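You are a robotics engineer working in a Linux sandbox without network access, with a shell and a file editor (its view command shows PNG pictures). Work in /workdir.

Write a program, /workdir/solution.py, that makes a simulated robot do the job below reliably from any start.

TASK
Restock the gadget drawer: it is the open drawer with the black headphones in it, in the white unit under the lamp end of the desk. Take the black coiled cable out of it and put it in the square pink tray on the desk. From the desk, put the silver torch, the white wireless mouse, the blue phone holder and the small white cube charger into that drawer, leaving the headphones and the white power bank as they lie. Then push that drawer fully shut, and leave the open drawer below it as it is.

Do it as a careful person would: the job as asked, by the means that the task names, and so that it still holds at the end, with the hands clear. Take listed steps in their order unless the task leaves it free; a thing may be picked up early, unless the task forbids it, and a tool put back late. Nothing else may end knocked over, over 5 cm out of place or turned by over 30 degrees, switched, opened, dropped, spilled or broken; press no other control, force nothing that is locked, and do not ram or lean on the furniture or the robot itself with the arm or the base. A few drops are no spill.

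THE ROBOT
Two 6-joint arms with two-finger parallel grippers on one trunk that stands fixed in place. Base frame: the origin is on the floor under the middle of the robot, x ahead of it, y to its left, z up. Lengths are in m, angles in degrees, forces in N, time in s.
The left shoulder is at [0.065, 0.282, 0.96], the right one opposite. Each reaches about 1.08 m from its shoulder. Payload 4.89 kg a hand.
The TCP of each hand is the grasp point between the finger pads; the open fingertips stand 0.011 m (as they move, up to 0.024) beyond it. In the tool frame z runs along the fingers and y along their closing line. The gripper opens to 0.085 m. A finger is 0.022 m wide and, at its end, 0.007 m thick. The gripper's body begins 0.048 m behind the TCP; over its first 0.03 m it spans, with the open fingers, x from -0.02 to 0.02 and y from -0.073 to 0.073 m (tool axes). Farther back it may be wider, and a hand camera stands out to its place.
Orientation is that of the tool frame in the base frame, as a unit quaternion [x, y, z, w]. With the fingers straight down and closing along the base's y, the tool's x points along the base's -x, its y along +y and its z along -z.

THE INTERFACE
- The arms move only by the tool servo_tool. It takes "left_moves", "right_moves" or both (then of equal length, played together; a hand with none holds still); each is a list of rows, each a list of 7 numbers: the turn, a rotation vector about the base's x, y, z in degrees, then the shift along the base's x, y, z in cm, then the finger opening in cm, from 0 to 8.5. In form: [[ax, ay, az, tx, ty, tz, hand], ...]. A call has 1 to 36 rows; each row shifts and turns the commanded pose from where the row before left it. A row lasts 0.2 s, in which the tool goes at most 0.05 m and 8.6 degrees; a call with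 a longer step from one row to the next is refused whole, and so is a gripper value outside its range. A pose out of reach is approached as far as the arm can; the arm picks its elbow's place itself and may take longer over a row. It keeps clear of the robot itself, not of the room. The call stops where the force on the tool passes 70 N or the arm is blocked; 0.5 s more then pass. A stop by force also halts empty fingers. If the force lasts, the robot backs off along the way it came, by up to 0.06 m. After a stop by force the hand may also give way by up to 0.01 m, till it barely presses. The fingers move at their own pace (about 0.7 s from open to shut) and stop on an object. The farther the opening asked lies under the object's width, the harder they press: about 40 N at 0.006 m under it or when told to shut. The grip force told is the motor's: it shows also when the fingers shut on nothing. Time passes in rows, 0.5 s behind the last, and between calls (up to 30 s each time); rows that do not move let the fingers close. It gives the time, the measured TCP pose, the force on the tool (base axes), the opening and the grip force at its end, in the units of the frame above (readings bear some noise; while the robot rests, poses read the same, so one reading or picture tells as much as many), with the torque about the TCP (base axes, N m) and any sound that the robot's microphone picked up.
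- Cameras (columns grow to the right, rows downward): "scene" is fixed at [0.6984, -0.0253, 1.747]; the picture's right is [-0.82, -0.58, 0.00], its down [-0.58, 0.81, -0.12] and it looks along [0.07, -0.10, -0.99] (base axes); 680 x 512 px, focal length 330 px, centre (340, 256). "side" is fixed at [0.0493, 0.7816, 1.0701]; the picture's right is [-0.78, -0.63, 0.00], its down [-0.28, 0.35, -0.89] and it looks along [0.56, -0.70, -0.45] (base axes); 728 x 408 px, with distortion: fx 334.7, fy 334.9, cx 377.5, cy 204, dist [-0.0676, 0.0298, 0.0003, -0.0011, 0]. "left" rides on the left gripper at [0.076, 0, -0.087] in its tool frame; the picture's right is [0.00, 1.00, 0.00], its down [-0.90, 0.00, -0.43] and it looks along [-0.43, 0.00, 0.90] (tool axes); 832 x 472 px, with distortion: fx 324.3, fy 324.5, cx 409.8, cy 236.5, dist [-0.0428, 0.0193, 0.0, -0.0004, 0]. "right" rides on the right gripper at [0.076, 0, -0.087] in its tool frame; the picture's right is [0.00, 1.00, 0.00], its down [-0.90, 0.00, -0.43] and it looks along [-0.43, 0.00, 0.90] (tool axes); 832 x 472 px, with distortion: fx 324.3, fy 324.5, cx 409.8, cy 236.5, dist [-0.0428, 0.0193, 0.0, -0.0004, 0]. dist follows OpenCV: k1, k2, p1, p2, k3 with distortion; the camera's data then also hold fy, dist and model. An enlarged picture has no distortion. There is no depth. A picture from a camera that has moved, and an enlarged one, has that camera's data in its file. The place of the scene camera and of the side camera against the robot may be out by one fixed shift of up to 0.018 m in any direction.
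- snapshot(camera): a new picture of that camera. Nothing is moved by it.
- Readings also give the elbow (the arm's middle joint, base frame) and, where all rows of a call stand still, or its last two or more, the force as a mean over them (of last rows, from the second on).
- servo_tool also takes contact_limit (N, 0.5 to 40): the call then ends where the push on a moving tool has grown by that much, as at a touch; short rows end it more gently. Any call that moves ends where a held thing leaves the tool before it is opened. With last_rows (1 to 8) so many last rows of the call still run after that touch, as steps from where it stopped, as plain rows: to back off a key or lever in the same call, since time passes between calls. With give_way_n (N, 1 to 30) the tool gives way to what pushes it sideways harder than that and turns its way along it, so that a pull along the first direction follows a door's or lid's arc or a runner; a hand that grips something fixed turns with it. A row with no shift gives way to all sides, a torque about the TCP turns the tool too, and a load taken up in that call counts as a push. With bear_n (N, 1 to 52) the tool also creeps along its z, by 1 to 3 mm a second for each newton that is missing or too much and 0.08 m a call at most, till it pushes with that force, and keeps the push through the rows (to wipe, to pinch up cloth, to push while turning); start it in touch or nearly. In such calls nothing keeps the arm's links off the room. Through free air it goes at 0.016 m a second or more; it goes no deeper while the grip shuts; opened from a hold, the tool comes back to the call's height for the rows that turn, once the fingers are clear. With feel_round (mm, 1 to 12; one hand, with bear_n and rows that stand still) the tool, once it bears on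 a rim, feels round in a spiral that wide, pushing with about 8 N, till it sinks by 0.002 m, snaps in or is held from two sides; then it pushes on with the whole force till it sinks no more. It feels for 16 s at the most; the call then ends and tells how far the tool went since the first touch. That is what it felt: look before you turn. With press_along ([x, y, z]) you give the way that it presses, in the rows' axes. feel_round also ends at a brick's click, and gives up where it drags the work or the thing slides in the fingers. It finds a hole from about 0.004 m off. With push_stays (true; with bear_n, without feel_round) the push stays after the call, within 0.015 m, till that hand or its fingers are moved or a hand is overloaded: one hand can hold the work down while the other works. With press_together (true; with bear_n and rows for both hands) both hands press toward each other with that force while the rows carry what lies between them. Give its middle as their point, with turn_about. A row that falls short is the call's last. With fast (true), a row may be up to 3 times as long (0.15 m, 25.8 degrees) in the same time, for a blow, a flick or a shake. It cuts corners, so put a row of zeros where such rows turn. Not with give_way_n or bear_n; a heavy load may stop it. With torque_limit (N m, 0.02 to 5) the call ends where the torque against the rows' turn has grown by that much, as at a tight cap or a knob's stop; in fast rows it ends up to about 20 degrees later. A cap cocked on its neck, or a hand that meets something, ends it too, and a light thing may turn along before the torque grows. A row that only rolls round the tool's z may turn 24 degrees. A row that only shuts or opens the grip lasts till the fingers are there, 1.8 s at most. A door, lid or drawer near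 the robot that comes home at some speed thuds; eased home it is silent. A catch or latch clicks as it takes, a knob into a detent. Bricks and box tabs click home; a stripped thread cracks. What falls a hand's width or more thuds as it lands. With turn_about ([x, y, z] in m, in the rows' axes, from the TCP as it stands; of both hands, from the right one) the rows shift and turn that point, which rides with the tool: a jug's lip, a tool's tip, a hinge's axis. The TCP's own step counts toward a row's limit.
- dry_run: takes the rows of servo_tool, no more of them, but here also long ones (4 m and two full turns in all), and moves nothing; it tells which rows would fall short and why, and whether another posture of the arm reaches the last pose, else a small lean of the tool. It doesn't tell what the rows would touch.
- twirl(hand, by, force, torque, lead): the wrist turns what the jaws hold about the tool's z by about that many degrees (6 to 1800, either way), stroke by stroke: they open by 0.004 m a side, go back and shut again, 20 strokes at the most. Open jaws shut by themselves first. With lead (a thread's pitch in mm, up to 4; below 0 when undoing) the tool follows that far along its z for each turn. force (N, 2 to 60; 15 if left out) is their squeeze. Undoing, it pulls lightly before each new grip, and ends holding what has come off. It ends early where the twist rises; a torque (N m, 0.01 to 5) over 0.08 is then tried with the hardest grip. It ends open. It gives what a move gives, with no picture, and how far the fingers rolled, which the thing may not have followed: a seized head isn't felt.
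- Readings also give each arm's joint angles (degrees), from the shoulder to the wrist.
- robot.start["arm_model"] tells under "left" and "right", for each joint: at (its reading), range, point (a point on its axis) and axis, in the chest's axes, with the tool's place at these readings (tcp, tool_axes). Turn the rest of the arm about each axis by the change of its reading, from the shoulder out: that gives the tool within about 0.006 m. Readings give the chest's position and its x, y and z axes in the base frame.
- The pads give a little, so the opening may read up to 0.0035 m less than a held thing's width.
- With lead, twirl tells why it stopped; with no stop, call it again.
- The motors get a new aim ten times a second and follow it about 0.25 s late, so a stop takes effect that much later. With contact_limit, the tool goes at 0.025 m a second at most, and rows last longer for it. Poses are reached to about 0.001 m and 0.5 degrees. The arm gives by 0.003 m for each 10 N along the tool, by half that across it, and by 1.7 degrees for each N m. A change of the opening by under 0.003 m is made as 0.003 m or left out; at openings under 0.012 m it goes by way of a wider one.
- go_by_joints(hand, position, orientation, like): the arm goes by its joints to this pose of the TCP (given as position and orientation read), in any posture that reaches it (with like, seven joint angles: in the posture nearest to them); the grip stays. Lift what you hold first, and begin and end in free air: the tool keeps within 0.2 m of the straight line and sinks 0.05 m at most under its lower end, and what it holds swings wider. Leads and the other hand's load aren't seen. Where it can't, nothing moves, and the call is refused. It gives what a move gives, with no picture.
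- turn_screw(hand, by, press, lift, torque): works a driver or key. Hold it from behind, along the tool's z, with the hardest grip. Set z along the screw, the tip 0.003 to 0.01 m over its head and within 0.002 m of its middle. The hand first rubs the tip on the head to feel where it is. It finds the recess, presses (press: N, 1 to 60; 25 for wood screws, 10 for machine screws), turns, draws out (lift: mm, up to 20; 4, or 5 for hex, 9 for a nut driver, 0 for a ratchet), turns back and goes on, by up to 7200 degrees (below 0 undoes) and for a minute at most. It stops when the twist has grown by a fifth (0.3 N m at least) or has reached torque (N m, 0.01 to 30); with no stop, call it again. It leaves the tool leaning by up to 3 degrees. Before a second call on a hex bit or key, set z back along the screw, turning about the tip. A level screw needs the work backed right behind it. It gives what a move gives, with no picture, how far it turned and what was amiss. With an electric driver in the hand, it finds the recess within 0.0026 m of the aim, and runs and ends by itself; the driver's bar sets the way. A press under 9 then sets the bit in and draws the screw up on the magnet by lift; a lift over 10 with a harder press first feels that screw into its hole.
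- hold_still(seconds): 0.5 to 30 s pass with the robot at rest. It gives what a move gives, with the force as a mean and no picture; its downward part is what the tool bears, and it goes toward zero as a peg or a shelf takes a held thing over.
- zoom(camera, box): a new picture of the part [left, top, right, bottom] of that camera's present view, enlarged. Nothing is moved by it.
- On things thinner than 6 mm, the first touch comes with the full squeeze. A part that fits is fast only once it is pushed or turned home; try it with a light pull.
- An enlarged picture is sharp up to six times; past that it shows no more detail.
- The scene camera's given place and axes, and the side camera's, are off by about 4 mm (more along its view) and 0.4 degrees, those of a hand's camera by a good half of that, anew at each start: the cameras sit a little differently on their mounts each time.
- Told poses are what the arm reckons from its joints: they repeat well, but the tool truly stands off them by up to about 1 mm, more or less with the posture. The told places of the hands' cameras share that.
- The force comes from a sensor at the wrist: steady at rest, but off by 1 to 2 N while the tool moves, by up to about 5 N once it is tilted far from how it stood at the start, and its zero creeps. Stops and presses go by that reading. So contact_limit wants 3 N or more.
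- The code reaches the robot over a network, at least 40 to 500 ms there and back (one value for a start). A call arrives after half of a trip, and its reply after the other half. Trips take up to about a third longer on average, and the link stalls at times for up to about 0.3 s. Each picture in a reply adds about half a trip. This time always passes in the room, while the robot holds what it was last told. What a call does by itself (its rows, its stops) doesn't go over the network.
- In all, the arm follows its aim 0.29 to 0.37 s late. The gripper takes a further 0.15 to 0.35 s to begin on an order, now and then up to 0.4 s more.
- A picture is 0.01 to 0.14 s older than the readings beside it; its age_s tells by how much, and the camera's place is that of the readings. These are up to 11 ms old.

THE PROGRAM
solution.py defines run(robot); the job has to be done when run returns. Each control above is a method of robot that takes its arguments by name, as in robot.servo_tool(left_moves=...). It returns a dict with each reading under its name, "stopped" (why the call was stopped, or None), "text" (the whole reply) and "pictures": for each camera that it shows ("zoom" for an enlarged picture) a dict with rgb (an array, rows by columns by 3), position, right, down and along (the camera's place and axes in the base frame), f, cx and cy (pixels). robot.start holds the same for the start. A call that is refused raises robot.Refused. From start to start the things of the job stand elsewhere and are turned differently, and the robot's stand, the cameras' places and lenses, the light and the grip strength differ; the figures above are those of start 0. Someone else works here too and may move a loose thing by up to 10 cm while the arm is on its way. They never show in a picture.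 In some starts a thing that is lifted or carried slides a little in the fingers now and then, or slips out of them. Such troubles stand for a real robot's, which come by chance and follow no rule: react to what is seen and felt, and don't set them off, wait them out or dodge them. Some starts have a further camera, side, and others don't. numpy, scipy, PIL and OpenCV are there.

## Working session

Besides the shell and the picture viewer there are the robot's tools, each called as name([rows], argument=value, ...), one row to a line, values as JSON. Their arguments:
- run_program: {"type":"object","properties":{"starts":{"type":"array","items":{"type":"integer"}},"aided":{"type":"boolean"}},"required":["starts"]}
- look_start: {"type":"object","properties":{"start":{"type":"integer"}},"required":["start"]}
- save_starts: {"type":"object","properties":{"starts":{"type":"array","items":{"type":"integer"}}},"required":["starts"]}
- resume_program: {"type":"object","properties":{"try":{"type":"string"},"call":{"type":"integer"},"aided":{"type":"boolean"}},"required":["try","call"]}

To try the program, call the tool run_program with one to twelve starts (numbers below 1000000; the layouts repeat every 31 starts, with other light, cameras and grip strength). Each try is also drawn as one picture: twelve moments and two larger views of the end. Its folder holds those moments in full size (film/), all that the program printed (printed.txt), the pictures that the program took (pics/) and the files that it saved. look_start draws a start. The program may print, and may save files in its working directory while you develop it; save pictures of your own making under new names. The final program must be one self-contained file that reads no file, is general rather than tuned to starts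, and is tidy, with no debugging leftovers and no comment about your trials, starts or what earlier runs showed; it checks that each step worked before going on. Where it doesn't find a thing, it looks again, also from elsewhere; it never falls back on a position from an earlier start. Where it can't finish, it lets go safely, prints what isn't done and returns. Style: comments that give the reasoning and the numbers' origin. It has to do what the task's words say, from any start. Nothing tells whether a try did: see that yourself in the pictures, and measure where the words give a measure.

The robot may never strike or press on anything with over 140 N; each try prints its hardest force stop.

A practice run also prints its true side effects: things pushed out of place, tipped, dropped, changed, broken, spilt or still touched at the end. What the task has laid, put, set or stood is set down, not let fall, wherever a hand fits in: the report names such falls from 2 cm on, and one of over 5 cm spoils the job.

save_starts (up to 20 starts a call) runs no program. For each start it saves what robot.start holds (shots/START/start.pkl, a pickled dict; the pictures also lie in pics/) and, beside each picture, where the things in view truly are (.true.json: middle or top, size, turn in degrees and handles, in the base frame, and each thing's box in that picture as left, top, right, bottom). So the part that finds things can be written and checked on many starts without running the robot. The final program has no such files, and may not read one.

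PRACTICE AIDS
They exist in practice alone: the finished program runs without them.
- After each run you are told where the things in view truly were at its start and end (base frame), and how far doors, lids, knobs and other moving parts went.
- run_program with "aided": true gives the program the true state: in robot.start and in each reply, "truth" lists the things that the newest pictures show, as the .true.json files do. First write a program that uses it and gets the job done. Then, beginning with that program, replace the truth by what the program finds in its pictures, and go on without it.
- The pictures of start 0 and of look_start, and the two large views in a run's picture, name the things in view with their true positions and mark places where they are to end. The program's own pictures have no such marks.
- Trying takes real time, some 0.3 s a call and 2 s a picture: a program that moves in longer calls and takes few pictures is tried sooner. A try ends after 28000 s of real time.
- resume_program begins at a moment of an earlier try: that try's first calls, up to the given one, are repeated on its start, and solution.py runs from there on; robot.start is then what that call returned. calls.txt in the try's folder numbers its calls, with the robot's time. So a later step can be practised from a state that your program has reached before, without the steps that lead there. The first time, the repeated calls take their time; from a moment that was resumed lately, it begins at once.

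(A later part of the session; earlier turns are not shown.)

```bash
cd /workdir; cat dev/p2a.py
```

```text
# ----------------------------------------------------------------------------------------------
# Pictures. Places in a level plane are complex numbers x + iy here, which keeps turning short.
# ----------------------------------------------------------------------------------------------
def as_complex(xy):
    xy = np.asarray(xy, np.float32)
    return xy[..., 0] + 1j * xy[..., 1]


def ramp(value, low, high):
    return np.clip((value - low) / (high - low), 0, 1)


def blurred(image, sigma):
    return cv2.GaussianBlur(image, (0, 0), sigma)


class Camera:
    """A hand's camera. It sits a few millimetres off its told place; its own fingers show how."""
    MOUNT = np.array([0.076, 0, -0.087])              # place and axes from the robot's data
    AXES = np.array([[0, 1, 0], [-0.9026, 0, -0.4305], [-0.4305, 0, 0.9026]])
    # Edges of an open finger's pad as they appear in pictures, in the tool frame: from, to, and
    # the way to the brighter side.
    PAD_EDGES = np.array([[[-0.0126, 0.0435, -0.020], [-0.0126, 0.0435, 0.007], [-1, 0, 0]],
                          [[-0.0070, 0.0435, 0.0128], [0.0070, 0.0435, 0.0128], [0, 0, 1]],
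                          [[0.0085, 0.0457, -0.022], [0.0085, 0.0457, 0.007], [0, 1, 0]],
                          [[0.0045, 0.0465, -0.0242], [0.0045, 0.0495, -0.0242], [1, 0, 0]]])

    def __init__(self, picture):
        self.focal = np.array([picture["f"], picture.get("fy", picture["f"])])
        self.centre = np.array([picture["cx"], picture["cy"]])
        self.distortion = picture.get("dist", [0.0] * 5)
        self.shift = np.zeros(3)
        self.samples = []

    def pixels(self, rays):
        """Where rays in the camera's axes meet the picture, by OpenCV's model of the lens."""
        x, y, depth = np.moveaxis(rays, -1, 0)
        x, y = (np.clip(value / np.maximum(depth, 1e-3), -2, 2) for value in (x, y))
        k1, k2, p1, p2, k3 = self.distortion
        r2 = x * x + y * y
        bulge = 1 + r2 * (k1 + r2 * (k2 + r2 * k3)) + 2 * (p1 * y + p2 * x)
        pixels = np.stack([x * bulge + p2 * r2, y * bulge + p1 * r2], -1) * self.focal + self.centre
        return pixels.astype(np.float32)

    def calibrate(self, picture):
        """Fits the pads' edges in a picture of the open fingers.

        In the brightest of three pictures, nothing dark lies behind the black pads.
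        """
        if len(self.samples) == 3:
            return
        self.samples.append(picture["rgb"].mean(2, dtype=np.float32))
        grey = blurred(np.max(self.samples, 0), 1.0)
        points = both_sides(np.vstack([np.linspace(a, b, 10) + side * 0.0005 * normal
                                       for side in (1, -1) for a, b, normal in self.PAD_EDGES]))

        def contrast(shifts):
            where = self.pixels((points - self.MOUNT - shifts[:, None]) @ self.AXES.T)
            values = cv2.remap(grey, where, None, cv2.INTER_LINEAR).reshape(len(shifts), 2, 2, -1)
            return np.sqrt(np.maximum(0, values[:, :, 0] - values[:, :, 1])).mean((1, 2))

        self.shift = np.zeros(3)
        for steps in (np.arange(-10, 11) * 0.0008, np.arange(-4, 5) * 0.0002):
            shifts = self.shift + grid(steps, steps, steps)
            self.shift = shifts[in_parts(contrast, shifts, 500).argmax()]

    def unhidden(self, shape, opening):
        """Mask of the pixels that the hand itself, as boxes round its parts, leaves free."""
        tip, half = tip_reach(opening), opening / 2
        pad = grid([-0.013, 0.009], [half + 0.001, half + 0.009], [tip + 0.002, tip - 0.036])
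        back = grid([-0.010, 0.008], [half + 0.005, half + 0.017], [tip - 0.012, tip - 0.04])
        joint = grid([-0.019, 0.016], [half + 0.002, half + 0.028], [tip - 0.044])
        root = grid([-0.019, 0.016], [0.008, 0.066 + 0.15 * opening], [-0.062 - 0.25 * opening])
        palm = grid([-0.018, 0.018], [0, 0.04], [-0.052, -0.06])
        mask = np.ones(shape, np.uint8)
        for part, side in itertools.product((pad, back, np.vstack([joint, root]), palm), (1, -1)):
            corners = self.pixels((part * [1, side, 1] - self.MOUNT - self.shift) @ self.AXES.T)
            cv2.fillConvexPoly(mask, cv2.convexHull(corners.astype(np.int32)), 0)
        return cv2.erode(mask, np.ones((7, 7)))


class View:
    """One picture of a hand's camera."""

    def __init__(self, camera, picture, opening):
        self.camera, self.told_position = camera, picture["position"]
        self.axes = np.array([picture[key] for key in ("right", "down", "along")])
        rgb = picture["rgb"].astype(np.float32)
        self.unhidden = camera.unhidden(rgb.shape[:2], opening)
        # Desk and drawer are white, and fill much of every picture: they give the exposure and
        # the colour cast.
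        pixels = rgb[::4, ::4][self.unhidden[::4, ::4] > 0]
        pale = (np.ptp(pixels, axis=1) < 0.16 * pixels.max(1)) & (pixels.min(1) > 90)
        pixels = pixels[pale] if pale.sum() > 200 else pixels
        unclipped = pixels[pixels.max(1) <= max(250, np.percentile(pixels.max(1), 10))]
        cast = np.median(unclipped / unclipped.mean(1, keepdims=True).clip(1), axis=0)
        balanced = rgb / (cast * np.median(pixels)).astype(np.float32)
        # Where the picture is burnt out its colour means nothing.
        burnt = ramp(rgb.min(2, keepdims=True), 228, 245)
        balanced += burnt * (balanced.mean(2, keepdims=True) - balanced)
        self.rgb = blurred(balanced, 0.6).astype(np.float16)
        self.unburnt = self.unhidden * (blurred(rgb.min(2), 1.0) < 250)

    @property
    def position(self):
        return self.told_position + self.camera.AXES @ self.camera.shift @ self.axes

    def project(self, points):
        return self.camera.pixels((points - self.position) @ self.axes.T)

    def is_burnt_at(self, pose):
        """Whether so much round a pose is plain white that a pale thing may not show in it."""
        steps = np.arange(-0.05, 0.051, 0.005)
        where = self.project(at_height(pose[:2] + grid(steps, steps), pose[2])[None])
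        seen, unburnt = (cv2.remap(mask, where, None, cv2.INTER_NEAREST).sum()
                         for mask in (self.unhidden, self.unburnt))
        return unburnt < 0.55 * seen

    def hide(self, name, pose):
        """Leaves out of the picture from now on what a thing covers."""
        outline = to_world(pose, THINGS[name].outline * 1.1)
        corners = np.vstack([at_height(outline, pose[2] + z) for z in (0, THINGS[name].height)])
        hull = cv2.convexHull(self.project(corners).astype(np.int32))
        cv2.fillConvexPoly(self.unhidden, hull, 0)


def slope(layer, sigma, faint):
    """Direction of rise at edges, about 1 long wherever the rise is well over faint.

    White things on white have no strong edges, so any clear one counts in full. The part of a
    rise that is much wider than sigma is taken off: that is the soft shadow round every thing.
    """
    band = blurred(layer, sigma) - 0.9 * blurred(layer, 3 * sigma)
    rise = (cv2.Sobel(band, -1, 1, 0) + 1j * cv2.Sobel(band, -1, 0, 1)) * (sigma / 8)
    size = abs(rise)
    around = cv2.dilate(size, np.ones((1 + 2 * int(2 * sigma),) * 2))
    return rise * size / (around ** 2 + faint ** 2)


def features(rgb, soft):
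    """Named maps of a picture in which white is about 1. Their values stay within -1 and 1.

    Each ramp starts over the pictures' grain and colour noise, and is full for the thing that it
    is meant for. Sizes are pixels, so millimetres: the mouse's seams are up to 4 mm wide, the
    torch's grooves and the charger's prongs under 2 mm.
    """
    def softened(layer):
        return blurred(layer, 2) if soft else layer

    grey = rgb.mean(2)
    yield "seen", np.ones_like(grey)
    brighter = slope(grey, 1.2, 0.004)
    yield "brighter", slope(grey, 2.4, 0.004) if soft else brighter
    yield "warmer", slope(rgb[..., 0] - rgb[..., 2], 2.4 if soft else 1.2, 0.008)
    yield "busy", softened(ramp(cv2.dilate(abs(brighter), np.ones((3, 3))), 0.4, 0.8))
    # With its angle doubled, a slope no longer tells the bright side from the dark.
    doubled = (brighter ** 2 / (abs(brighter) + 0.05))[..., None].view(np.float32)
    yield "edge", blurred(doubled, 2.6 if soft else 0.6).view(np.complex64)[..., 0]
    band = blurred(grey, 1.5) - blurred(grey, 7)
    yield "glow", softened(np.clip(band / (np.sqrt(blurred(band * band, 6)) + 0.008), -1, 1))
    # Thin lines are what a closing or an opening takes out of the picture.
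    closed = cv2.morphologyEx(grey, cv2.MORPH_CLOSE, np.ones((9, 9)))
    yield "seam", softened(blurred(ramp(1 - grey / (closed + 0.01), 0.06, 0.25), 0.7))
    closed = cv2.morphologyEx(grey, cv2.MORPH_CLOSE, np.ones((5, 5)))
    yield "groove", softened(blurred(ramp(closed - grey, 0.02, 0.07), 0.7))
    opened = cv2.morphologyEx(grey, cv2.MORPH_OPEN, np.ones((5, 5)))
    yield "glint", softened(blurred(ramp(grey - opened, 0.012, 0.05), 0.7))
    red, green, blue = cv2.split(blurred(rgb, 0.8))
    top = np.maximum(np.maximum(red, green), blue)
    scale = top + 0.1
    colourful = (top - np.minimum(np.minimum(red, green), blue)) / scale
    yield "dark", softened(ramp(top, 0.62, 0.42))
    yield "tint", softened(ramp(colourful, 0.09, 0.17))
    yield "gaudy", softened(ramp(colourful, 0.35, 0.45))
    yield "blue", softened(ramp((blue - red) / scale, 0.2, 0.35))
    yield "pink", softened(ramp((red - green) / scale, 0.07, 0.16))
    yield "rose", softened(ramp((np.minimum(red, blue) - green) / scale, 0.015, 0.045))
    yield "green", softened(ramp((green - np.maximum(red, blue)) / scale, 0.06, 0.16))


class Sheet:
    """A view laid flat on a level plane, a pixel to the millimetre, as maps of what is seen.

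    A soft sheet has blurred maps of half that fineness, in which a rough search in steps of some
    millimetres still finds things. Maps are kept as bytes: a whole desk has many pixels.
    """
    ZERO, ONE = 128, 120
    OPPOSITE = {"darker": "brighter", "cooler": "warmer"}

    def __init__(self, view, z, low, high, soft=False):
        self.z, self.corner, self.soft = z, as_complex(low), soft
        self.nadir, self.altitude = as_complex(view.position), np.float32(view.position[2] - z)
        self.pixel = 0.002 if soft else 0.001
        xs, ys = (np.arange(a, b, 0.001) for a, b in zip(low, high))
        where = in_parts(lambda some: view.project(
            np.stack(np.broadcast_arrays(xs, some[:, None], z), -1)), ys, 100)
        rgb = cv2.remap(view.rgb.astype(np.float32), where, None, cv2.INTER_LINEAR,
                        borderMode=cv2.BORDER_REPLICATE)
        self.seen = cv2.erode(cv2.remap(view.unhidden, where, None, cv2.INTER_NEAREST),
                              np.ones((5, 5), np.uint8))
        self.maps = {}
        self.keep("unburnt", cv2.remap(view.unburnt, where, None, cv2.INTER_NEAREST) * np.float32(1))
        for name, layer in features(rgb, soft):
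            self.keep(name, layer)

    def keep(self, name, layer):
        thin = (slice(None, None, 1 + self.soft),) * 2
        channels = (layer[thin] * self.seen[thin])[..., None].view(np.float32)
        self.maps[name] = cv2.convertScaleAbs(channels, alpha=self.ONE, beta=self.ZERO)

    def read(self, name, places):
        """A map's values at a table of places, given from the point under the camera."""
        if name in self.OPPOSITE:
            return -self.read(self.OPPOSITE[name], places)
        where = ((places + (self.nadir - self.corner)) * (1 / self.pixel)).astype(np.complex64)
        values = cv2.remap(self.maps[name], where[..., None].view(np.float32), None,
                           cv2.INTER_LINEAR, borderValue=(self.ZERO,) * 4)
        values = (values - np.float32(self.ZERO)) * (1 / self.ONE)
        return values.view(np.complex64)[..., 0] if values.ndim == 3 else values

    def mean_near(self, name, side, places):
        """A map's mean in squares round some places."""
        if (name, side) not in self.maps:
            self.maps[name, side] = cv2.blur(self.maps[name], (int(side / self.pixel),) * 2)
        padded = np.pad(places, (0, -len(places) % 100)).reshape(-1, 100)     # for cv2.remap
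        return self.read((name, side), padded).ravel()[:len(places)]

    def vote(self, places):
        """How much this view counts at some places: most if it is near and not burnt out."""
        places = places - self.nadir
        distance = abs(places) ** 2 + self.altitude ** 2
        return ((0.02 + self.mean_near("seen", 0.04, places))
                * (0.1 + self.mean_near("unburnt", 0.08, places)) / distance ** 2)

    def cover(self, layer, outline, height):
        """Paints into a layer what an upright thing covers."""
        zooms = np.array([[1], [self.altitude / (self.altitude - height)]])
        places = (as_complex(outline) - self.nadir) * zooms + self.nadir - self.corner
        pixels = np.c_[places.real.ravel(), places.imag.ravel()] / self.pixel
        cv2.fillConvexPoly(layer, cv2.convexHull(pixels.astype(np.int32)), 1)


def dotted(corners, spacing):
    """Points along a line, and the normals on its right: outward, if it runs anticlockwise."""
    corners = as_complex(corners)
    sides = np.diff(corners)
    ends = np.cumsum(abs(sides))
    count = max(2, round(ends[-1] / spacing))
    at = (np.arange(count, dtype=np.float32) + 0.5) / count * ends[-1]
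    side = np.searchsorted(ends, at)
    direction = sides[side] / abs(sides[side])
    return corners[1:][side] - (ends[side] - at) * direction, -1j * direction


class Rim:
    """Lines of a thing's silhouette, and how the picture changes in crossing them inward.

    Its profile lists (inset, height) pairs; the camera sees whichever stands out farthest.
    """

    def __init__(self, lines, profile, change, weight, spacing=0.005):
        self.points, self.normals = np.hstack([dotted(corners, spacing) for corners in lines])
        self.profile, self.change, self.weight = np.array(profile, np.float32), change, weight

    def rate(self, sheet, at, turn, lift):
        """The rating of each pose, and the share of the lines that is in sight."""
        thin = slice(None, None, 2 if sheet.soft and len(self.points) > 16 else 1)
        normal, foot = self.normals[thin] * turn, at + self.points[thin] * turn
        out = (foot * normal.conj()).real
        rim = farthest = None
        for inset, height in self.profile:
            zoom = sheet.altitude / (sheet.altitude - height - lift)
            layer, reach = (foot - inset * normal) * zoom, (out - inset) * zoom
            rim = layer if rim is None else np.where(reach > farthest, layer, rim)
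            farthest = reach if farthest is None else np.maximum(reach, farthest)
        inward = normal ** 2 if self.change == "edge" else -normal
        rating = (sheet.read(self.change, rim) * inward.conj()).real
        return rating.mean(1), sheet.read("seen", rim).mean(1)


class Marks:
    """Points on or beside a thing, as x, y, height, where a map should be high, or low."""

    def __init__(self, points, colour, weight):
        points = np.array(points, np.float32)
        self.points, self.heights = as_complex(points), points[:, 2]
        self.colour, self.weight = colour, weight

    def rate(self, sheet, at, turn, lift):
        zoom = sheet.altitude / (sheet.altitude - self.heights - lift)
        places = (at + self.points * turn) * zoom
        return sheet.read(self.colour, places).mean(1), sheet.read("seen", places).mean(1)


def likeness(parts, sheets, poses):
    """How well a thing in each of the poses explains the sheets, from about 0 to 1."""
    poses = np.asarray(poses, np.float32).reshape(-1, 4)
    centres, turns = as_complex(poses), np.exp(1j * np.radians(poses[:, 3]))
    votes = np.array([sheet.vote(centres) for sheet in sheets])
    votes /= votes.max(0)
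    sums = np.zeros((len(parts), 2, len(poses)), np.float32)
    for sheet, vote in zip(sheets, votes):
        chosen = np.flatnonzero(vote > (0.7 if sheet.soft else 0.25))
        if len(chosen):
            where = (centres[chosen, None] - sheet.nadir, turns[chosen, None],
                     poses[chosen, 2:3] - np.float32(sheet.z))
            for total, part in zip(sums, parts):
                total[:, chosen] += vote[chosen] * np.array(part.rate(sheet, *where))
    # What is hidden speaks neither for nor against a pose, as long as most of it is seen.
    return np.array([part.weight for part in parts]) @ (sums[:, 0] / np.maximum(sums[:, 1], 0.7))


def refined(parts, sheets, pose, size):
    """Climbs from a pose to the best one near it. Size is how far the thing's ends stand out."""
    for step, count in ((0.0015, 4), (0.001, 1), (0.0005, 2)):
        steps = np.arange(-count, count + 1) * step
        moves = grid(steps, steps, [0], np.degrees(steps / size))
        for _ in range(3):
            ratings = likeness(parts, sheets, pose + moves)
            pose = pose + moves[ratings.argmax()]
            if abs(moves[ratings.argmax()] / moves.max(0).clip(1e-9)).max() < 1:
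                break
    return pose, ratings.max()


def rough_fits(parts, sheets, poses, size, period=360.0, most=6, doubt=lambda poses: 0.0):
    """The likeliest few of the poses that are unlike each other.

    Most poses lie on the bare desk, so after each part of the looks the worse half is dropped.
    """
    ratings = np.zeros(len(poses), np.float32)
    for part in parts:
        ratings += in_parts(lambda some: likeness([part], sheets, some), poses, 8000)
        kept = np.sort(np.argsort(-ratings)[:max(8000, len(poses) // 2)])
        poses, ratings = poses[kept], ratings[kept]
    ratings -= in_parts(lambda some: doubt(some) + np.zeros(len(some)), poses)
    fits = []
    for _ in range(most):
        fits.append(poses[ratings.argmax()].astype(float).round(5))
        ratings[(np.linalg.norm(poses[:, :2] - fits[-1][:2], axis=1) < 0.01)
                & (abs(wrap(poses[:, 3] - fits[-1][3], period)) < np.degrees(0.014 / size))] = -9
    return fits
```

```bash
cd /workdir; cat dev/p2b.py dev/p2c.py
```

```text
# ----------------------------------------------------------------------------------------------
# How things look. Places are measured on the things. The weights of what speaks for a thing add
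# up to about 1, and are largest for what nothing else in the room has; a negative weight marks
# what it must not show. The part that sifts best comes first.
# ----------------------------------------------------------------------------------------------
def line(corners, spacing):
    """Points along a line of (x, y, height) corners."""
    corners = np.array(corners, float)
    length = np.r_[0, np.cumsum(np.linalg.norm(np.diff(corners, axis=0), axis=1))]
    at = np.linspace(0, length[-1], 2 + int(length[-1] / spacing))
    return np.stack([np.interp(at, length, column) for column in corners.T], -1)


def dots_round(outline, spacing, height):
    return at_height(along_outline(outline, spacing), height)


def both_sides(points):
    return np.vstack([points, np.array(points) * [1, -1, 1]])


def loop(corners):
    return [np.vstack([corners, corners[:1]])]


def flanks(left):
    """The two sides of a thing, from the left one listed from back to front."""
    return np.split(mirrored(left), 2)


def upright(low, high):
    return [(0, low), (0, high)]


def round_bar(radius, axis):
    return [(radius * (1 - np.cos(a)), axis + radius * np.sin(a)) for a in np.radians([-35, 0, 35])]


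@dataclass
class Looks:
    """How a thing appears."""
    parts: list
    hint: tuple               # (map, side of a square, least mean): where it is worth seeking
    least: float              # likeness from which it counts as seen: half that of a clear view
    period: float = 360.0     # it looks the same after this turn


CABLE_PLUGS = (loop(rectangle(0.031, 0.055, 0.0055, 0.0175))
               + loop(rectangle(0.031, 0.055, -0.0165, -0.0085)))
TORCH_BODY = flanks([(-0.078, 0.0148), (0.020, 0.0148)])
TORCH_HEAD = flanks([(0.024, 0.015), (0.044, 0.022), (0.078, 0.022)])
TORCH_RIBS = [[(x, -0.011), (x, 0.011)] for x in (0.048, 0.053, 0.059, 0.064)]
TORCH_GROOVES = both_sides([(x, y, z) for x in (0.050, 0.056, 0.062)
                            for y, z in [(0.004, 0.044), (0.012, 0.041)]])
TORCH_SHADOW = both_sides(line([(-0.075, 0.017, 0.016), (0.02, 0.017, 0.02)], 0.02))
TORCH_BACK = [(-0.075, 0, 0.030), (-0.045, 0, 0.031), (-0.015, 0, 0.033), (0.024, 0, 0.036),
              (0.038, 0, 0.041)]
MOUSE_BASE = mirrored([[-0.053, 0.006], [-0.048, 0.018], [-0.042, 0.024], [-0.030, 0.030],
                       [-0.015, 0.032], [0.006, 0.030], [0.030, 0.029], [0.042, 0.026],
                       [0.050, 0.019], [0.053, 0.008]])
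MOUSE_SIDE_SEAMS = both_sides(np.vstack([
    line([(-0.034, 0.0255, 0.020), (-0.018, 0.0285, 0.023), (0.007, 0.026, 0.022)], 0.008),
    line([(-0.043, 0.003, 0.022), (-0.041, 0.010, 0.022), (-0.030, 0.020, 0.026)], 0.008),
    line([(0.013, 0.0225, 0.024), (0.036, 0.022, 0.018)], 0.008)]))
MOUSE_KEY_SEAMS = both_sides(line([(-0.005, 0.001, 0.034), (0.0, 0.0045, 0.034),
                                   (0.018, 0.0065, 0.030), (0.036, 0.0055, 0.022)], 0.008))
MOUSE_WHEEL_SLOT = [(0.004, 0, 0.034), (0.010, 0, 0.032), (0.023, 0, 0.030), (0.032, 0, 0.026),
                    (0.040, 0, 0.021), (0.048, 0, 0.016)]
MOUSE_SHELL = both_sides(line([(-0.034, 0.005, 0.030), (-0.018, 0.010, 0.034),
                               (0.0, 0.014, 0.031), (0.040, 0.014, 0.019)], 0.01))
CHARGER_BODY = loop(rectangle(-0.008, 0.022, -0.014, 0.014))
CHARGER_TOP = grid([-0.002, 0.016], [-0.008, 0.008], [0.026])
CUPS_OUTSIDE = flanks([(-0.085, 0.081), (-0.025, 0.083)])
CUPS_INSIDE = [side[::-1] for side in flanks([(-0.085, 0.050), (-0.025, 0.051)])]
CUPS_ENDS = [[(-0.092, 0.072), (-0.092, 0.054)], [(-0.092, -0.054), (-0.092, -0.072)]]
HEADBAND = both_sides([(0.0, 0.074, 0.036), (0.045, 0.052, 0.036), (0.07, 0.015, 0.036)])

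LOOKS = {
    CABLE: Looks([
        Rim(loop(circle(COIL_X, 0, COIL_OUTER, 32)), upright(0.003, 0.011), "darker", 0.3, 0.007),
        Rim(loop(circle(COIL_X, 0, COIL_INNER, 32)[::-1]), upright(0.003, 0.011), "darker", 0.25,
            0.007),
        Rim(CABLE_PLUGS, upright(0.002, 0.008), "darker", 0.3, 0.006),
        Marks(at_height(circle(COIL_X, 0, 0.030, 8), 0.008), "dark", 0.1),
        Marks(grid([0.037, 0.049], [0.0115, -0.0125], [0.006]), "dark", 0.15)],
        ("dark", 0.04, 0.06), 0.33),
    # Silver on a glaring desk may be the brighter or the darker. The grooves round the torch's
    # head show in any light, and unlike its black button however it has rolled.
    TORCH: Looks([
        Rim(TORCH_BODY, round_bar(0.0148, 0.0175), "edge", 0.15, 0.008),
        Rim(TORCH_HEAD, round_bar(0.02, 0.022), "edge", 0.25, 0.008),
        Rim(TORCH_HEAD, round_bar(0.02, 0.022), "brighter", 0.15, 0.008),
        Rim([[(-0.081, 0.008), (-0.081, -0.008)]], upright(0.004, 0.027), "edge", 0.15),
        Rim([[(0.080, -0.01), (0.080, 0.01)]], upright(0.004, 0.043), "edge", 0.1),
        Rim(TORCH_RIBS, [(0, 0.042)], "edge", 0.15, 0.007),
        Marks(TORCH_GROOVES, "groove", 0.3),
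        Marks(TORCH_SHADOW, "glow", -0.15),
        Rim(loop(rectangle(-0.003, 0.016, -0.001, 0.010)), [(0, 0.035)], "darker", 0.1),
        Marks(grid([0.002, 0.011], [0.002, 0.007], [0.035]), "dark", 0.1),
        Marks(TORCH_BACK, "tint", -0.5),
        Marks(TORCH_BACK, "dark", -0.2)],
        ("busy", 0.04, 0.1), 0.34),
    # White on white, the mouse is known by the dark seams of its shell.
    MOUSE: Looks([
        Rim(loop(MOUSE_BASE), [(0, 0.004), (0, 0.010), (0.006, 0.022)], "brighter", 0.2, 0.007),
        Marks(MOUSE_SIDE_SEAMS, "seam", 0.4),
        Marks(MOUSE_KEY_SEAMS, "seam", 0.25),
        Marks(MOUSE_WHEEL_SLOT, "seam", 0.25),
        Marks(MOUSE_SHELL, "seam", -0.6),
        Marks(MOUSE_SHELL, "dark", -1.0),
        Marks(MOUSE_SHELL[::3], "tint", -0.6)],
        ("seam", 0.04, 0.08), 0.36),
    HOLDER: Looks([
        Rim(loop(THINGS[HOLDER].outline), upright(0, 0.023), "cooler", 0.7),
        Marks(grid([-0.018, 0, 0.018], [-0.012, 0.012], [0.012]), "blue", 0.3)],
        ("blue", 0.02, 0.4), 0.3, 180),
    # In a shadow the charger's sides are as dull as the desk, but its plain top still stands out.
    # Its two prongs glint and the gap between them does not. Prongs that point away are hidden
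    # behind the bright body, so brightness there speaks for them too.
    CHARGER: Looks([
        Marks(grid([-0.004, 0.018], [-0.010, 0.010], [0.026]), "glow", 0.14),
        Rim(CHARGER_BODY, upright(0.002, 0.024), "edge", 0.38, 0.003),
        Marks(grid([-0.015, -0.019], [-0.0063, 0.0063], [0.014]), "busy", 0.14),
        Marks(grid([-0.015, -0.018, -0.021], [-0.0063, 0.0063], [0.014]), "glint", 0.31),
        Marks(grid([-0.015, -0.018, -0.021], [0], [0.014]), "glint", -0.3),
        Marks(grid([-0.013, -0.017], [0], [0.013]), "glow", 0.035),
        Rim(CHARGER_BODY, upright(0.002, 0.024), "brighter", 0.1, 0.003),
        Rim(CHARGER_BODY, [(0, 0.025)], "brighter", 0.12, 0.003),
        Marks(dots_round(rectangle(-0.013, 0.027, -0.019, 0.019), 0.012, 0.012), "glow", -0.15),
        Marks(grid([0.001, 0.007, 0.013], [-0.006, 0, 0.006], [0.026]), "busy", -0.07),
        Marks(CHARGER_TOP, "tint", -0.5),
        Marks(CHARGER_TOP, "dark", -0.5),
        Marks(CHARGER_TOP, "seam", -0.2)],
        ("busy", 0.05, 0.05), 0.38),
    TRAY: Looks([
        Rim(loop(THINGS[TRAY].outline), [(0.004, 0), (0, TRAY_HEIGHT)], "warmer", 0.8, 0.008),
        Marks(dots_round(THINGS[TRAY].outline * 0.85, 0.04, 0.015), "pink", 0.2)],
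        ("pink", 0.11, 0.5), 0.4, 180),
    # The power bank is a plain bright slab with a shadow all round.
    POWER_BANK: Looks([
        Rim(loop(THINGS[POWER_BANK].outline), upright(0.003, 0.013), "brighter", 0.5, 0.007),
        Marks(dots_round(rectangle(-0.072, 0.072, -0.036, 0.036), 0.012, 0.006), "glow", -0.4),
        Marks(dots_round(rectangle(-0.065, 0.065, -0.029, 0.029), 0.02, 0.015), "glow", 0.2),
        Marks(grid([-0.03, 0, 0.03], [-0.02, 0.02], [0.016]), "busy", -0.3)],
        ("seen", 0.09, 0.3), 0.4, 180),
    HEADPHONES: Looks([
        Rim(CUPS_OUTSIDE, upright(0.02, 0.055), "darker", 0.25, 0.01),
        Rim(CUPS_INSIDE, upright(0.015, 0.06), "darker", 0.25, 0.01),
        Rim(CUPS_ENDS, round_bar(0.036, 0.036), "darker", 0.15),
        Marks(both_sides(grid([-0.075, -0.035], [0.066], [0.04])), "dark", 0.2),
        Marks(HEADBAND, "dark", 0.2),
        Marks(grid([-0.07, -0.03], [-0.02, 0.02], [0.03]), "dark", -0.4)],
        ("dark", 0.16, 0.12), 0.4),
    # These two are round, and only ever seen from the robot's side. The bottle is clear but for
    # its green label, whose lower edge tells where it stands.
    MUG: Looks([
        Rim([circle(0, 0, 0.039)[3:14]], [(0.008, 0), (0, 0.095)], "warmer", 0.6),
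        Marks(grid([-0.03], [-0.015, 0.015], [0.01, 0.045, 0.08]), "rose", 0.4)],
        ("rose", 0.05, 0.5), 0.4, 1),
    BOTTLE: Looks([
        Marks(at_height(circle(0, 0, 0.032, 24)[8:17], 0.072), "green", 1.0),
        Marks(at_height(circle(0, 0, 0.032, 24)[9:16], 0.056), "green", -0.5)],
        ("green", 0.08, 0.01), 0.3, 1),
}

# The furniture is whiter and cooler than the brown floor beside it. The drawer shows by the tops
# of its side walls, which end at its front, and by that front's top on both sides of the notch.
WALL_TOP = [(0, WALL_Z - DRAWER_Z)]
DRAWER_LOOKS = [
    part for change in ("brighter", "cooler") for part in (
        Rim(flanks([(0.02, OUTER_HALF), (0.26, OUTER_HALF)]), WALL_TOP, change, 0.3, 0.02),
        Rim(flanks([(-0.07, OUTER_HALF), (-0.01, OUTER_HALF)]), WALL_TOP, change, -0.15, 0.015),
        Rim([[(0, 0.15), (0, 0.08)], [(0, -0.08), (0, -0.15)]], [(0, 0.138)], change, 0.2, 0.01))]
DESK_LOOKS = [Rim([[(0, -0.25), (0, -0.6)]], upright(-0.03, 0), change, 0.5, 0.01)
              for change in ("brighter", "cooler")]
FRONT_FOOT_LOOKS = [Rim([[(0, 0.13), (0, -0.13)]], [(0, -0.007)], "brighter", 1.0)]


# ----------------------------------------------------------------------------------------------
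# Finding things
# ----------------------------------------------------------------------------------------------
STEP = 0.004                  # of the rough search; the soft maps forgive half of it
MOVED = 0.12                  # how far round its last place a thing is sought: 10 cm and a margin
SURE = 0.12                   # likeness over the least that it takes to see a thing in a new place
LEAD = 0.45                   # share of the least likeness that, from afar, is worth a closer look
FURNITURE_LEAST = 0.3         # the likeness asked of the drawer's walls and of the desk's edge
DRAWER_SIZE = 0.25            # how far the lines that show the drawer reach from its origin
# The plainest things come first: what they explain is not taken for a white thing later.
ON_DESK = (TRAY, MUG, BOTTLE, HOLDER, MOUSE, CABLE, TORCH, CHARGER)
IN_DRAWER = (HEADPHONES, POWER_BANK, CABLE, HOLDER, MOUSE, TORCH, CHARGER)
NOT_BARE = ("dark", "gaudy", "rose", "blue", "green", "busy")     # maps that the desk is low in


def size_of(name):
    return np.linalg.norm(THINGS[name].outline, axis=1).max()


def sheets_round(views, pose, reach, soft=False):
    """Sheets of the surface round a pose, from those views that are near enough to count."""
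    distances = [np.linalg.norm(view.position - pose[:3]) for view in views]
    return [Sheet(view, pose[2], pose[:2] - reach, pose[:2] + reach, soft)
            for view, distance in zip(views, distances) if distance < 1.6 * min(distances)]


def places_within(frame, ranges, centre=(0, 0), reach=np.inf):
    """The places of a rough search in the ranges of a frame, or only those near a centre."""
    low, high = np.transpose(ranges)
    centre = np.clip(centre, low, high)
    bounds = zip(np.maximum(low, centre - reach), np.minimum(high, centre + reach))
    return to_world(frame, grid(*(np.arange(first, last, STEP) for first, last in bounds)))


def fit_near(name, views, pose):
    """The fit of a thing nearest to a pose, and its likeness."""
    reach = size_of(name) + 0.05 + min(THINGS[name].height, 0.1)
    return refined(LOOKS[name].parts, sheets_round(views, pose, reach), pose, size_of(name))


def apart(name, pose, other):
    """The farthest that a point of the thing lies from where it would in the other pose."""
    turn = np.radians(wrap(pose[3] - other[3], LOOKS[name].period))
    return np.linalg.norm(pose[:3] - other[:3]) + abs(turn) * size_of(name)


class Eyes:
    """Takes pictures, and keeps the room up to date with them."""

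    def __init__(self, link, room):
        self.link, self.room = link, room
        self.cameras = {}
        self.misses = []          # names of things that were sought in vain
        self.mistakes = []        # (name, pose) where a thing turned out not to be

    def look(self, arm):
        picture = self.link.robot.snapshot(camera=arm.name)["pictures"][arm.name]
        camera = self.cameras.setdefault(arm.name, Camera(picture))
        opening = arm.reading("gripper_width")
        if opening > WIDE_OPEN - 0.002:
            camera.calibrate(picture)
        return View(camera, picture, opening)

    # The furniture --------------------------------------------------------------------------
    def find_furniture(self, views):
        """Seeks an open drawer anywhere in the left arm's reach, then the desk's edge behind it."""
        area = WALL_Z, (0.05, -0.3), (0.9, 0.8)
        poses = grid(np.arange(0.15, 0.6, 0.005), np.arange(-0.05, 0.55, 0.005), [DRAWER_Z],
                     np.arange(-12, 12.1, 1.5))
        sheets = [Sheet(view, *area, soft=True) for view in views]
        rough = rough_fits(DRAWER_LOOKS, sheets, poses, DRAWER_SIZE, most=12)
        sheets = [Sheet(view, *area) for view in views]
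        drawer, rating = max((refined(DRAWER_LOOKS, sheets, pose, DRAWER_SIZE) for pose in rough),
                             key=lambda fit: fit[1])
        # The drawer's runners are 0.42 long. The desk's edge is read to its right, over the floor.
        poses = np.array([np.r_[to_world(drawer, [x, 0]), DESK_Z, drawer[3]]
                          for x in np.arange(0.2, 0.5, 0.001)])
        sheets = sheets_round(views, poses[len(poses) // 2] - [0, 0.4, 0, 0], 0.35)
        ratings = likeness(DESK_LOOKS, sheets, poses)
        if min(rating, ratings.max()) < FURNITURE_LEAST:
            return False
        self.room.drawer, self.room.desk = drawer, poses[ratings.argmax()]
        return True

    def drawer_gap(self, view):
        """How far the lower edge of the drawer's front is seen to stand out from the unit."""
        gaps = np.arange(-0.02, 0.3, 0.001)
        poses = np.array([np.r_[to_world(self.room.desk, [OVERHANG - gap, 0]), self.room.drawer[2:]]
                          for gap in gaps])
        sheets = sheets_round([view], poses[150], DRAWER_SIZE)
        return gaps[likeness(FRONT_FOOT_LOOKS, sheets, poses).argmax()]

    # One thing ------------------------------------------------------------------------------
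    def doubt(self, name):
        """Rates poses down that reach into other things, proved wrong, or are far from the last.

        The first alone rules a pose out; the others only decide between fits that are about equal.
        """
        last = self.room.poses.get(name)
        world = self.room.heights(name, clutter=False)
        outline = along_outline(THINGS[name].outline, 0.02)
        points = np.vstack([0.85 * outline, 0.4 * outline[::2]])

        def rate(poses):
            under = world.height[world.cells(to_world(poses[:, None], points))]
            total = 0.6 * (abs(under - poses[:, 2:3]) > 0.006).mean(1)
            if last is not None:
                total += 0.08 * (np.linalg.norm(poses[:, :3] - last[:3], axis=1) > 0.025)
            for thing, pose in self.mistakes:
                if thing == name:
                    total += 0.15 * (np.linalg.norm(poses[:, :3] - pose[:3], axis=1) < 0.02)
            return total

        return rate

    def find(self, name, views, sheets, places):
        """The likeliest poses of a thing at any of the places, with their likeness, best first."""
        looks, size, z = LOOKS[name], size_of(name), sheets[0].z
        colour, side, least = looks.hint
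        promise = 0
        for sheet in sheets:
            zoom = sheet.altitude / (sheet.altitude - THINGS[name].height / 2)
            hint = sheet.mean_near(colour, side, (as_complex(places) - sheet.nadir) * zoom)
            promise += sheet.vote(as_complex(places)) * (hint - least)
        places = places[promise > 0]
        if not len(places):
            return [(None, 0.0)]
        # From one turn to the next the thing's ends go 9 mm, about two steps of the search.
        count = 1 + int(np.radians(looks.period) * size / 0.009)
        poses = np.empty((len(places), count, 4), np.float32)
        poses[..., :2], poses[..., 2] = places[:, None], z
        poses[..., 3] = np.linspace(0, looks.period, count, endpoint=False)
        doubt, fits = self.doubt(name), []
        for rough in rough_fits(looks.parts, sheets, poses.reshape(-1, 4), size, looks.period,
                                doubt=doubt):
            rough[2] = z if name == TRAY else self.room.floor_at(rough)
            pose, rating = fit_near(name, views, rough)
            fits.append((pose, rating - doubt(pose[None])[0]))
        return sorted(fits, key=lambda fit: -fit[1])

    def find_near(self, name, view, pose):
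        frame, *ranges = self.room.surface(pose[2])
        places = places_within(frame, ranges, to_local(frame, pose), MOVED)
        sheets = sheets_round([view], np.r_[pose[:2], frame[2]], MOVED + 0.13, soft=True)
        return self.find(name, [view], sheets, places)[0]

    def fit_at(self, name, view, pose):
        """The fit nearest to a pose, its likeness, and the share of the thing that is in sight."""
        outline = at_height(to_world(pose, THINGS[name].outline), pose[2] + THINGS[name].height / 2)
        in_sight = cv2.remap(view.unhidden, view.project(outline[None]), None, cv2.INTER_NEAREST)
        return (*fit_near(name, [view], pose), in_sight.mean())

    def least(self, name):
        """The likeness asked of a thing. Each time that it is missed, a little less will do."""
        return LOOKS[name].least - 0.04 * min(self.misses.count(name), 3)

    def note(self, name, pose, rating, margin=0.0):
        """Believes a fit if it is good enough, and says whether it was."""
        good = rating >= self.least(name) + margin
        if good:
            self.room.poses[name] = pose
        return good

    def forget(self, name, mistaken=False):
        pose = self.room.poses.pop(name, None)
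        self.room.set_down.discard(name)
        if mistaken and pose is not None:
            self.mistakes.append((name, pose))

    def update(self, name, view):
        """Finds a thing anew in a close picture. It may have been moved since the last one.

        A burnt-out picture counts only if it surely shows the thing; else the fingers will tell.
        """
        pose = self.room.poses[name]
        burnt = view.is_burnt_at(pose)
        if not self.note(name, *self.find_near(name, view, pose), SURE * burnt) and not burnt:
            self.forget(name)
        self.refresh(view, name)

    def inspect(self, name, view, lead):
        """Decides from a close picture whether a lead is the thing. False if it cannot tell."""
        if not self.note(name, *self.find_near(name, view, lead), SURE):
            if view.is_burnt_at(lead):
                return False
            self.mistakes.append((name, lead))
        return True

    def still_there(self, name, view):
        """For a picture from just over the thing, in which the fingers hide some of it."""
        pose = self.room.poses[name]
        fit, rating, _ = self.fit_at(name, view, pose)
        if view.is_burnt_at(pose) and rating < self.least(name) + SURE:
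            return True
        return rating > 0.8 * self.least(name) and apart(name, fit, pose) < 0.01

    def confirm(self, name, view):
        """Looks at a thing that was set down.

        The torch and the charger can vanish in the glare of the white floor, and all things in a
        burnt-out picture. It was felt to touch down, so it then counts as lying there unless it is
        seen elsewhere.
        """
        self.refresh(view, name)
        pose = self.room.poses[name]
        fit, rating = fit_near(name, [view], pose)
        other, better = self.find_near(name, view, pose)
        if better > max(rating, self.least(name)) + SURE:
            fit, rating = other, better
        may_vanish = name in (TORCH, CHARGER) or view.is_burnt_at(pose)
        if not self.note(name, fit, rating) and not may_vanish:
            self.forget(name)

    def update_held(self, held, stance, view):
        """The cable turns a little in the fingers, and has little room to spare in the tray."""
        pose = held.pose_at(stance)
        if held.name == CABLE:
            # It can only turn about the pinch; without that limit one plug passes for the other.
            play = np.arange(-2, 3) * 0.001
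            slips = grid(play, play, [0], np.arange(-18, 19), [0], [0])
            poses = held.pose_at(stance + slips)
            ratings = likeness(LOOKS[CABLE].parts, sheets_round([view], pose, 0.13), poses)
            held.pose, held.stance = poses[np.argmax(ratings - 0.0003 * slips[:, 3] ** 2)], stance
        view.hide(held.name, pose)
        self.refresh(view)

    # All things -----------------------------------------------------------------------------
    def refresh(self, view, skip=None):
        """Notes which of the things close under the camera have clearly been moved."""
        for name, pose in list(self.room.poses.items()):
            offset = view.position - pose[:3]
            if name in (skip, MUG, BOTTLE) or not np.hypot(*offset[:2]) / 1.2 < offset[2] < 0.45:
                continue
            fit, rating, in_sight = self.fit_at(name, view, pose)
            if in_sight < 0.6:
                continue
            if rating < LOOKS[name].least + SURE:
                other, better = self.find_near(name, view, pose)
                if better > rating + 2 * SURE:
                    fit, rating = other, better
            # A slanted or partial view is less exact than the one that placed the thing.
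            if apart(name, fit, pose) > max(0.012 if in_sight > 0.9 else 0.03, size_of(name) / 5):
                self.note(name, fit, rating, SURE)

    def survey(self, views, names, z):
        """Seeks things all over a surface. Returns leads to those that are not surely seen."""
        frame, *ranges = self.room.surface(z)
        places = places_within(frame, ranges)
        sheets = [Sheet(view, z, places.min(0) - 0.08, places.max(0) + 0.14, soft=True)
                  for view in views]
        leads = []
        for name in names:
            fits = self.find(name, views, sheets, places)
            if name in BYSTANDERS:
                self.note(name, *fits[0])
            elif not self.note(name, *fits[0], SURE):
                poses = [pose for pose, rating in fits if rating > LEAD * LOOKS[name].least]
                leads += [(name, pose) for k, pose in enumerate(poses)
                          if all(np.linalg.norm((pose - other)[:2]) > 0.06 for other in poses[:k])]
        return leads

    def survey_drawer(self, views, names):
        """These views are nearer than the first ones, so they also place the drawer better."""
        room = self.room
        sheet = Sheet(views[0], WALL_Z, room.drawer[:2] - 0.25, room.drawer[:2] + 0.35)
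        drawer, rating = refined(DRAWER_LOOKS, [sheet], room.drawer, DRAWER_SIZE)
        if rating > FURNITURE_LEAST + 0.1:
            room.drawer = drawer
        return self.survey(views, [name for name in IN_DRAWER if name in names], DRAWER_Z)

    def survey_desk(self, views, names):
        return self.survey(views, [name for name in ON_DESK if name in names], DESK_Z)

    def mark_clutter(self, views):
        """Notes whatever else is on the desk, up to a hand's width beyond the arms' reach."""
        cells = HeightMap.ORIGIN + HeightMap.CELL * np.indices(HeightMap.SHAPE).transpose(1, 2, 0)
        x, y = np.moveaxis(to_local(self.room.desk, cells), -1, 0)
        chosen = (x > 0.012) & (x < 0.45) & (y > -1.0) & (y < 0.175)
        cells = cells[chosen]
        places = as_complex(cells)
        votes = marks = 1e-6
        for view in views:
            sheet = Sheet(view, DESK_Z, cells.min(0) - 0.03, cells.max(0) + 0.03)
            covered = np.zeros_like(sheet.seen)
            for name, pose in self.room.poses.items():
                if pose[2] >= DESK_Z:
                    sheet.cover(covered, to_world(pose, THINGS[name].outline), THINGS[name].height)
            free = np.float32(1) - cv2.dilate(covered, np.ones((15, 15)))
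            odd = np.max([sheet.maps[name] for name in NOT_BARE], 0)
            sheet.keep("free", free)
            sheet.keep("odd", free * (odd - np.float32(sheet.ZERO)) / sheet.ONE)
            lifted = (places - sheet.nadir) * sheet.altitude / (sheet.altitude - 0.008)
            votes += sheet.vote(places) * sheet.mean_near("free", 0.003, lifted)
            marks += sheet.vote(places) * sheet.mean_near("odd", 0.003, lifted)
        mask = np.zeros(HeightMap.SHAPE, np.uint8)
        mask[chosen] = marks > 0.6 * votes + 1e-5
        # Closing fills a white pen between its edges; opening drops the mere outline of a flat mat.
        for operation, width in ((cv2.MORPH_CLOSE, 11), (cv2.MORPH_OPEN, 7)):
            disc = cv2.getStructuringElement(cv2.MORPH_ELLIPSE, (width, width))
            mask = cv2.morphologyEx(mask, operation, disc)
        self.room.clutter = mask > 0
```

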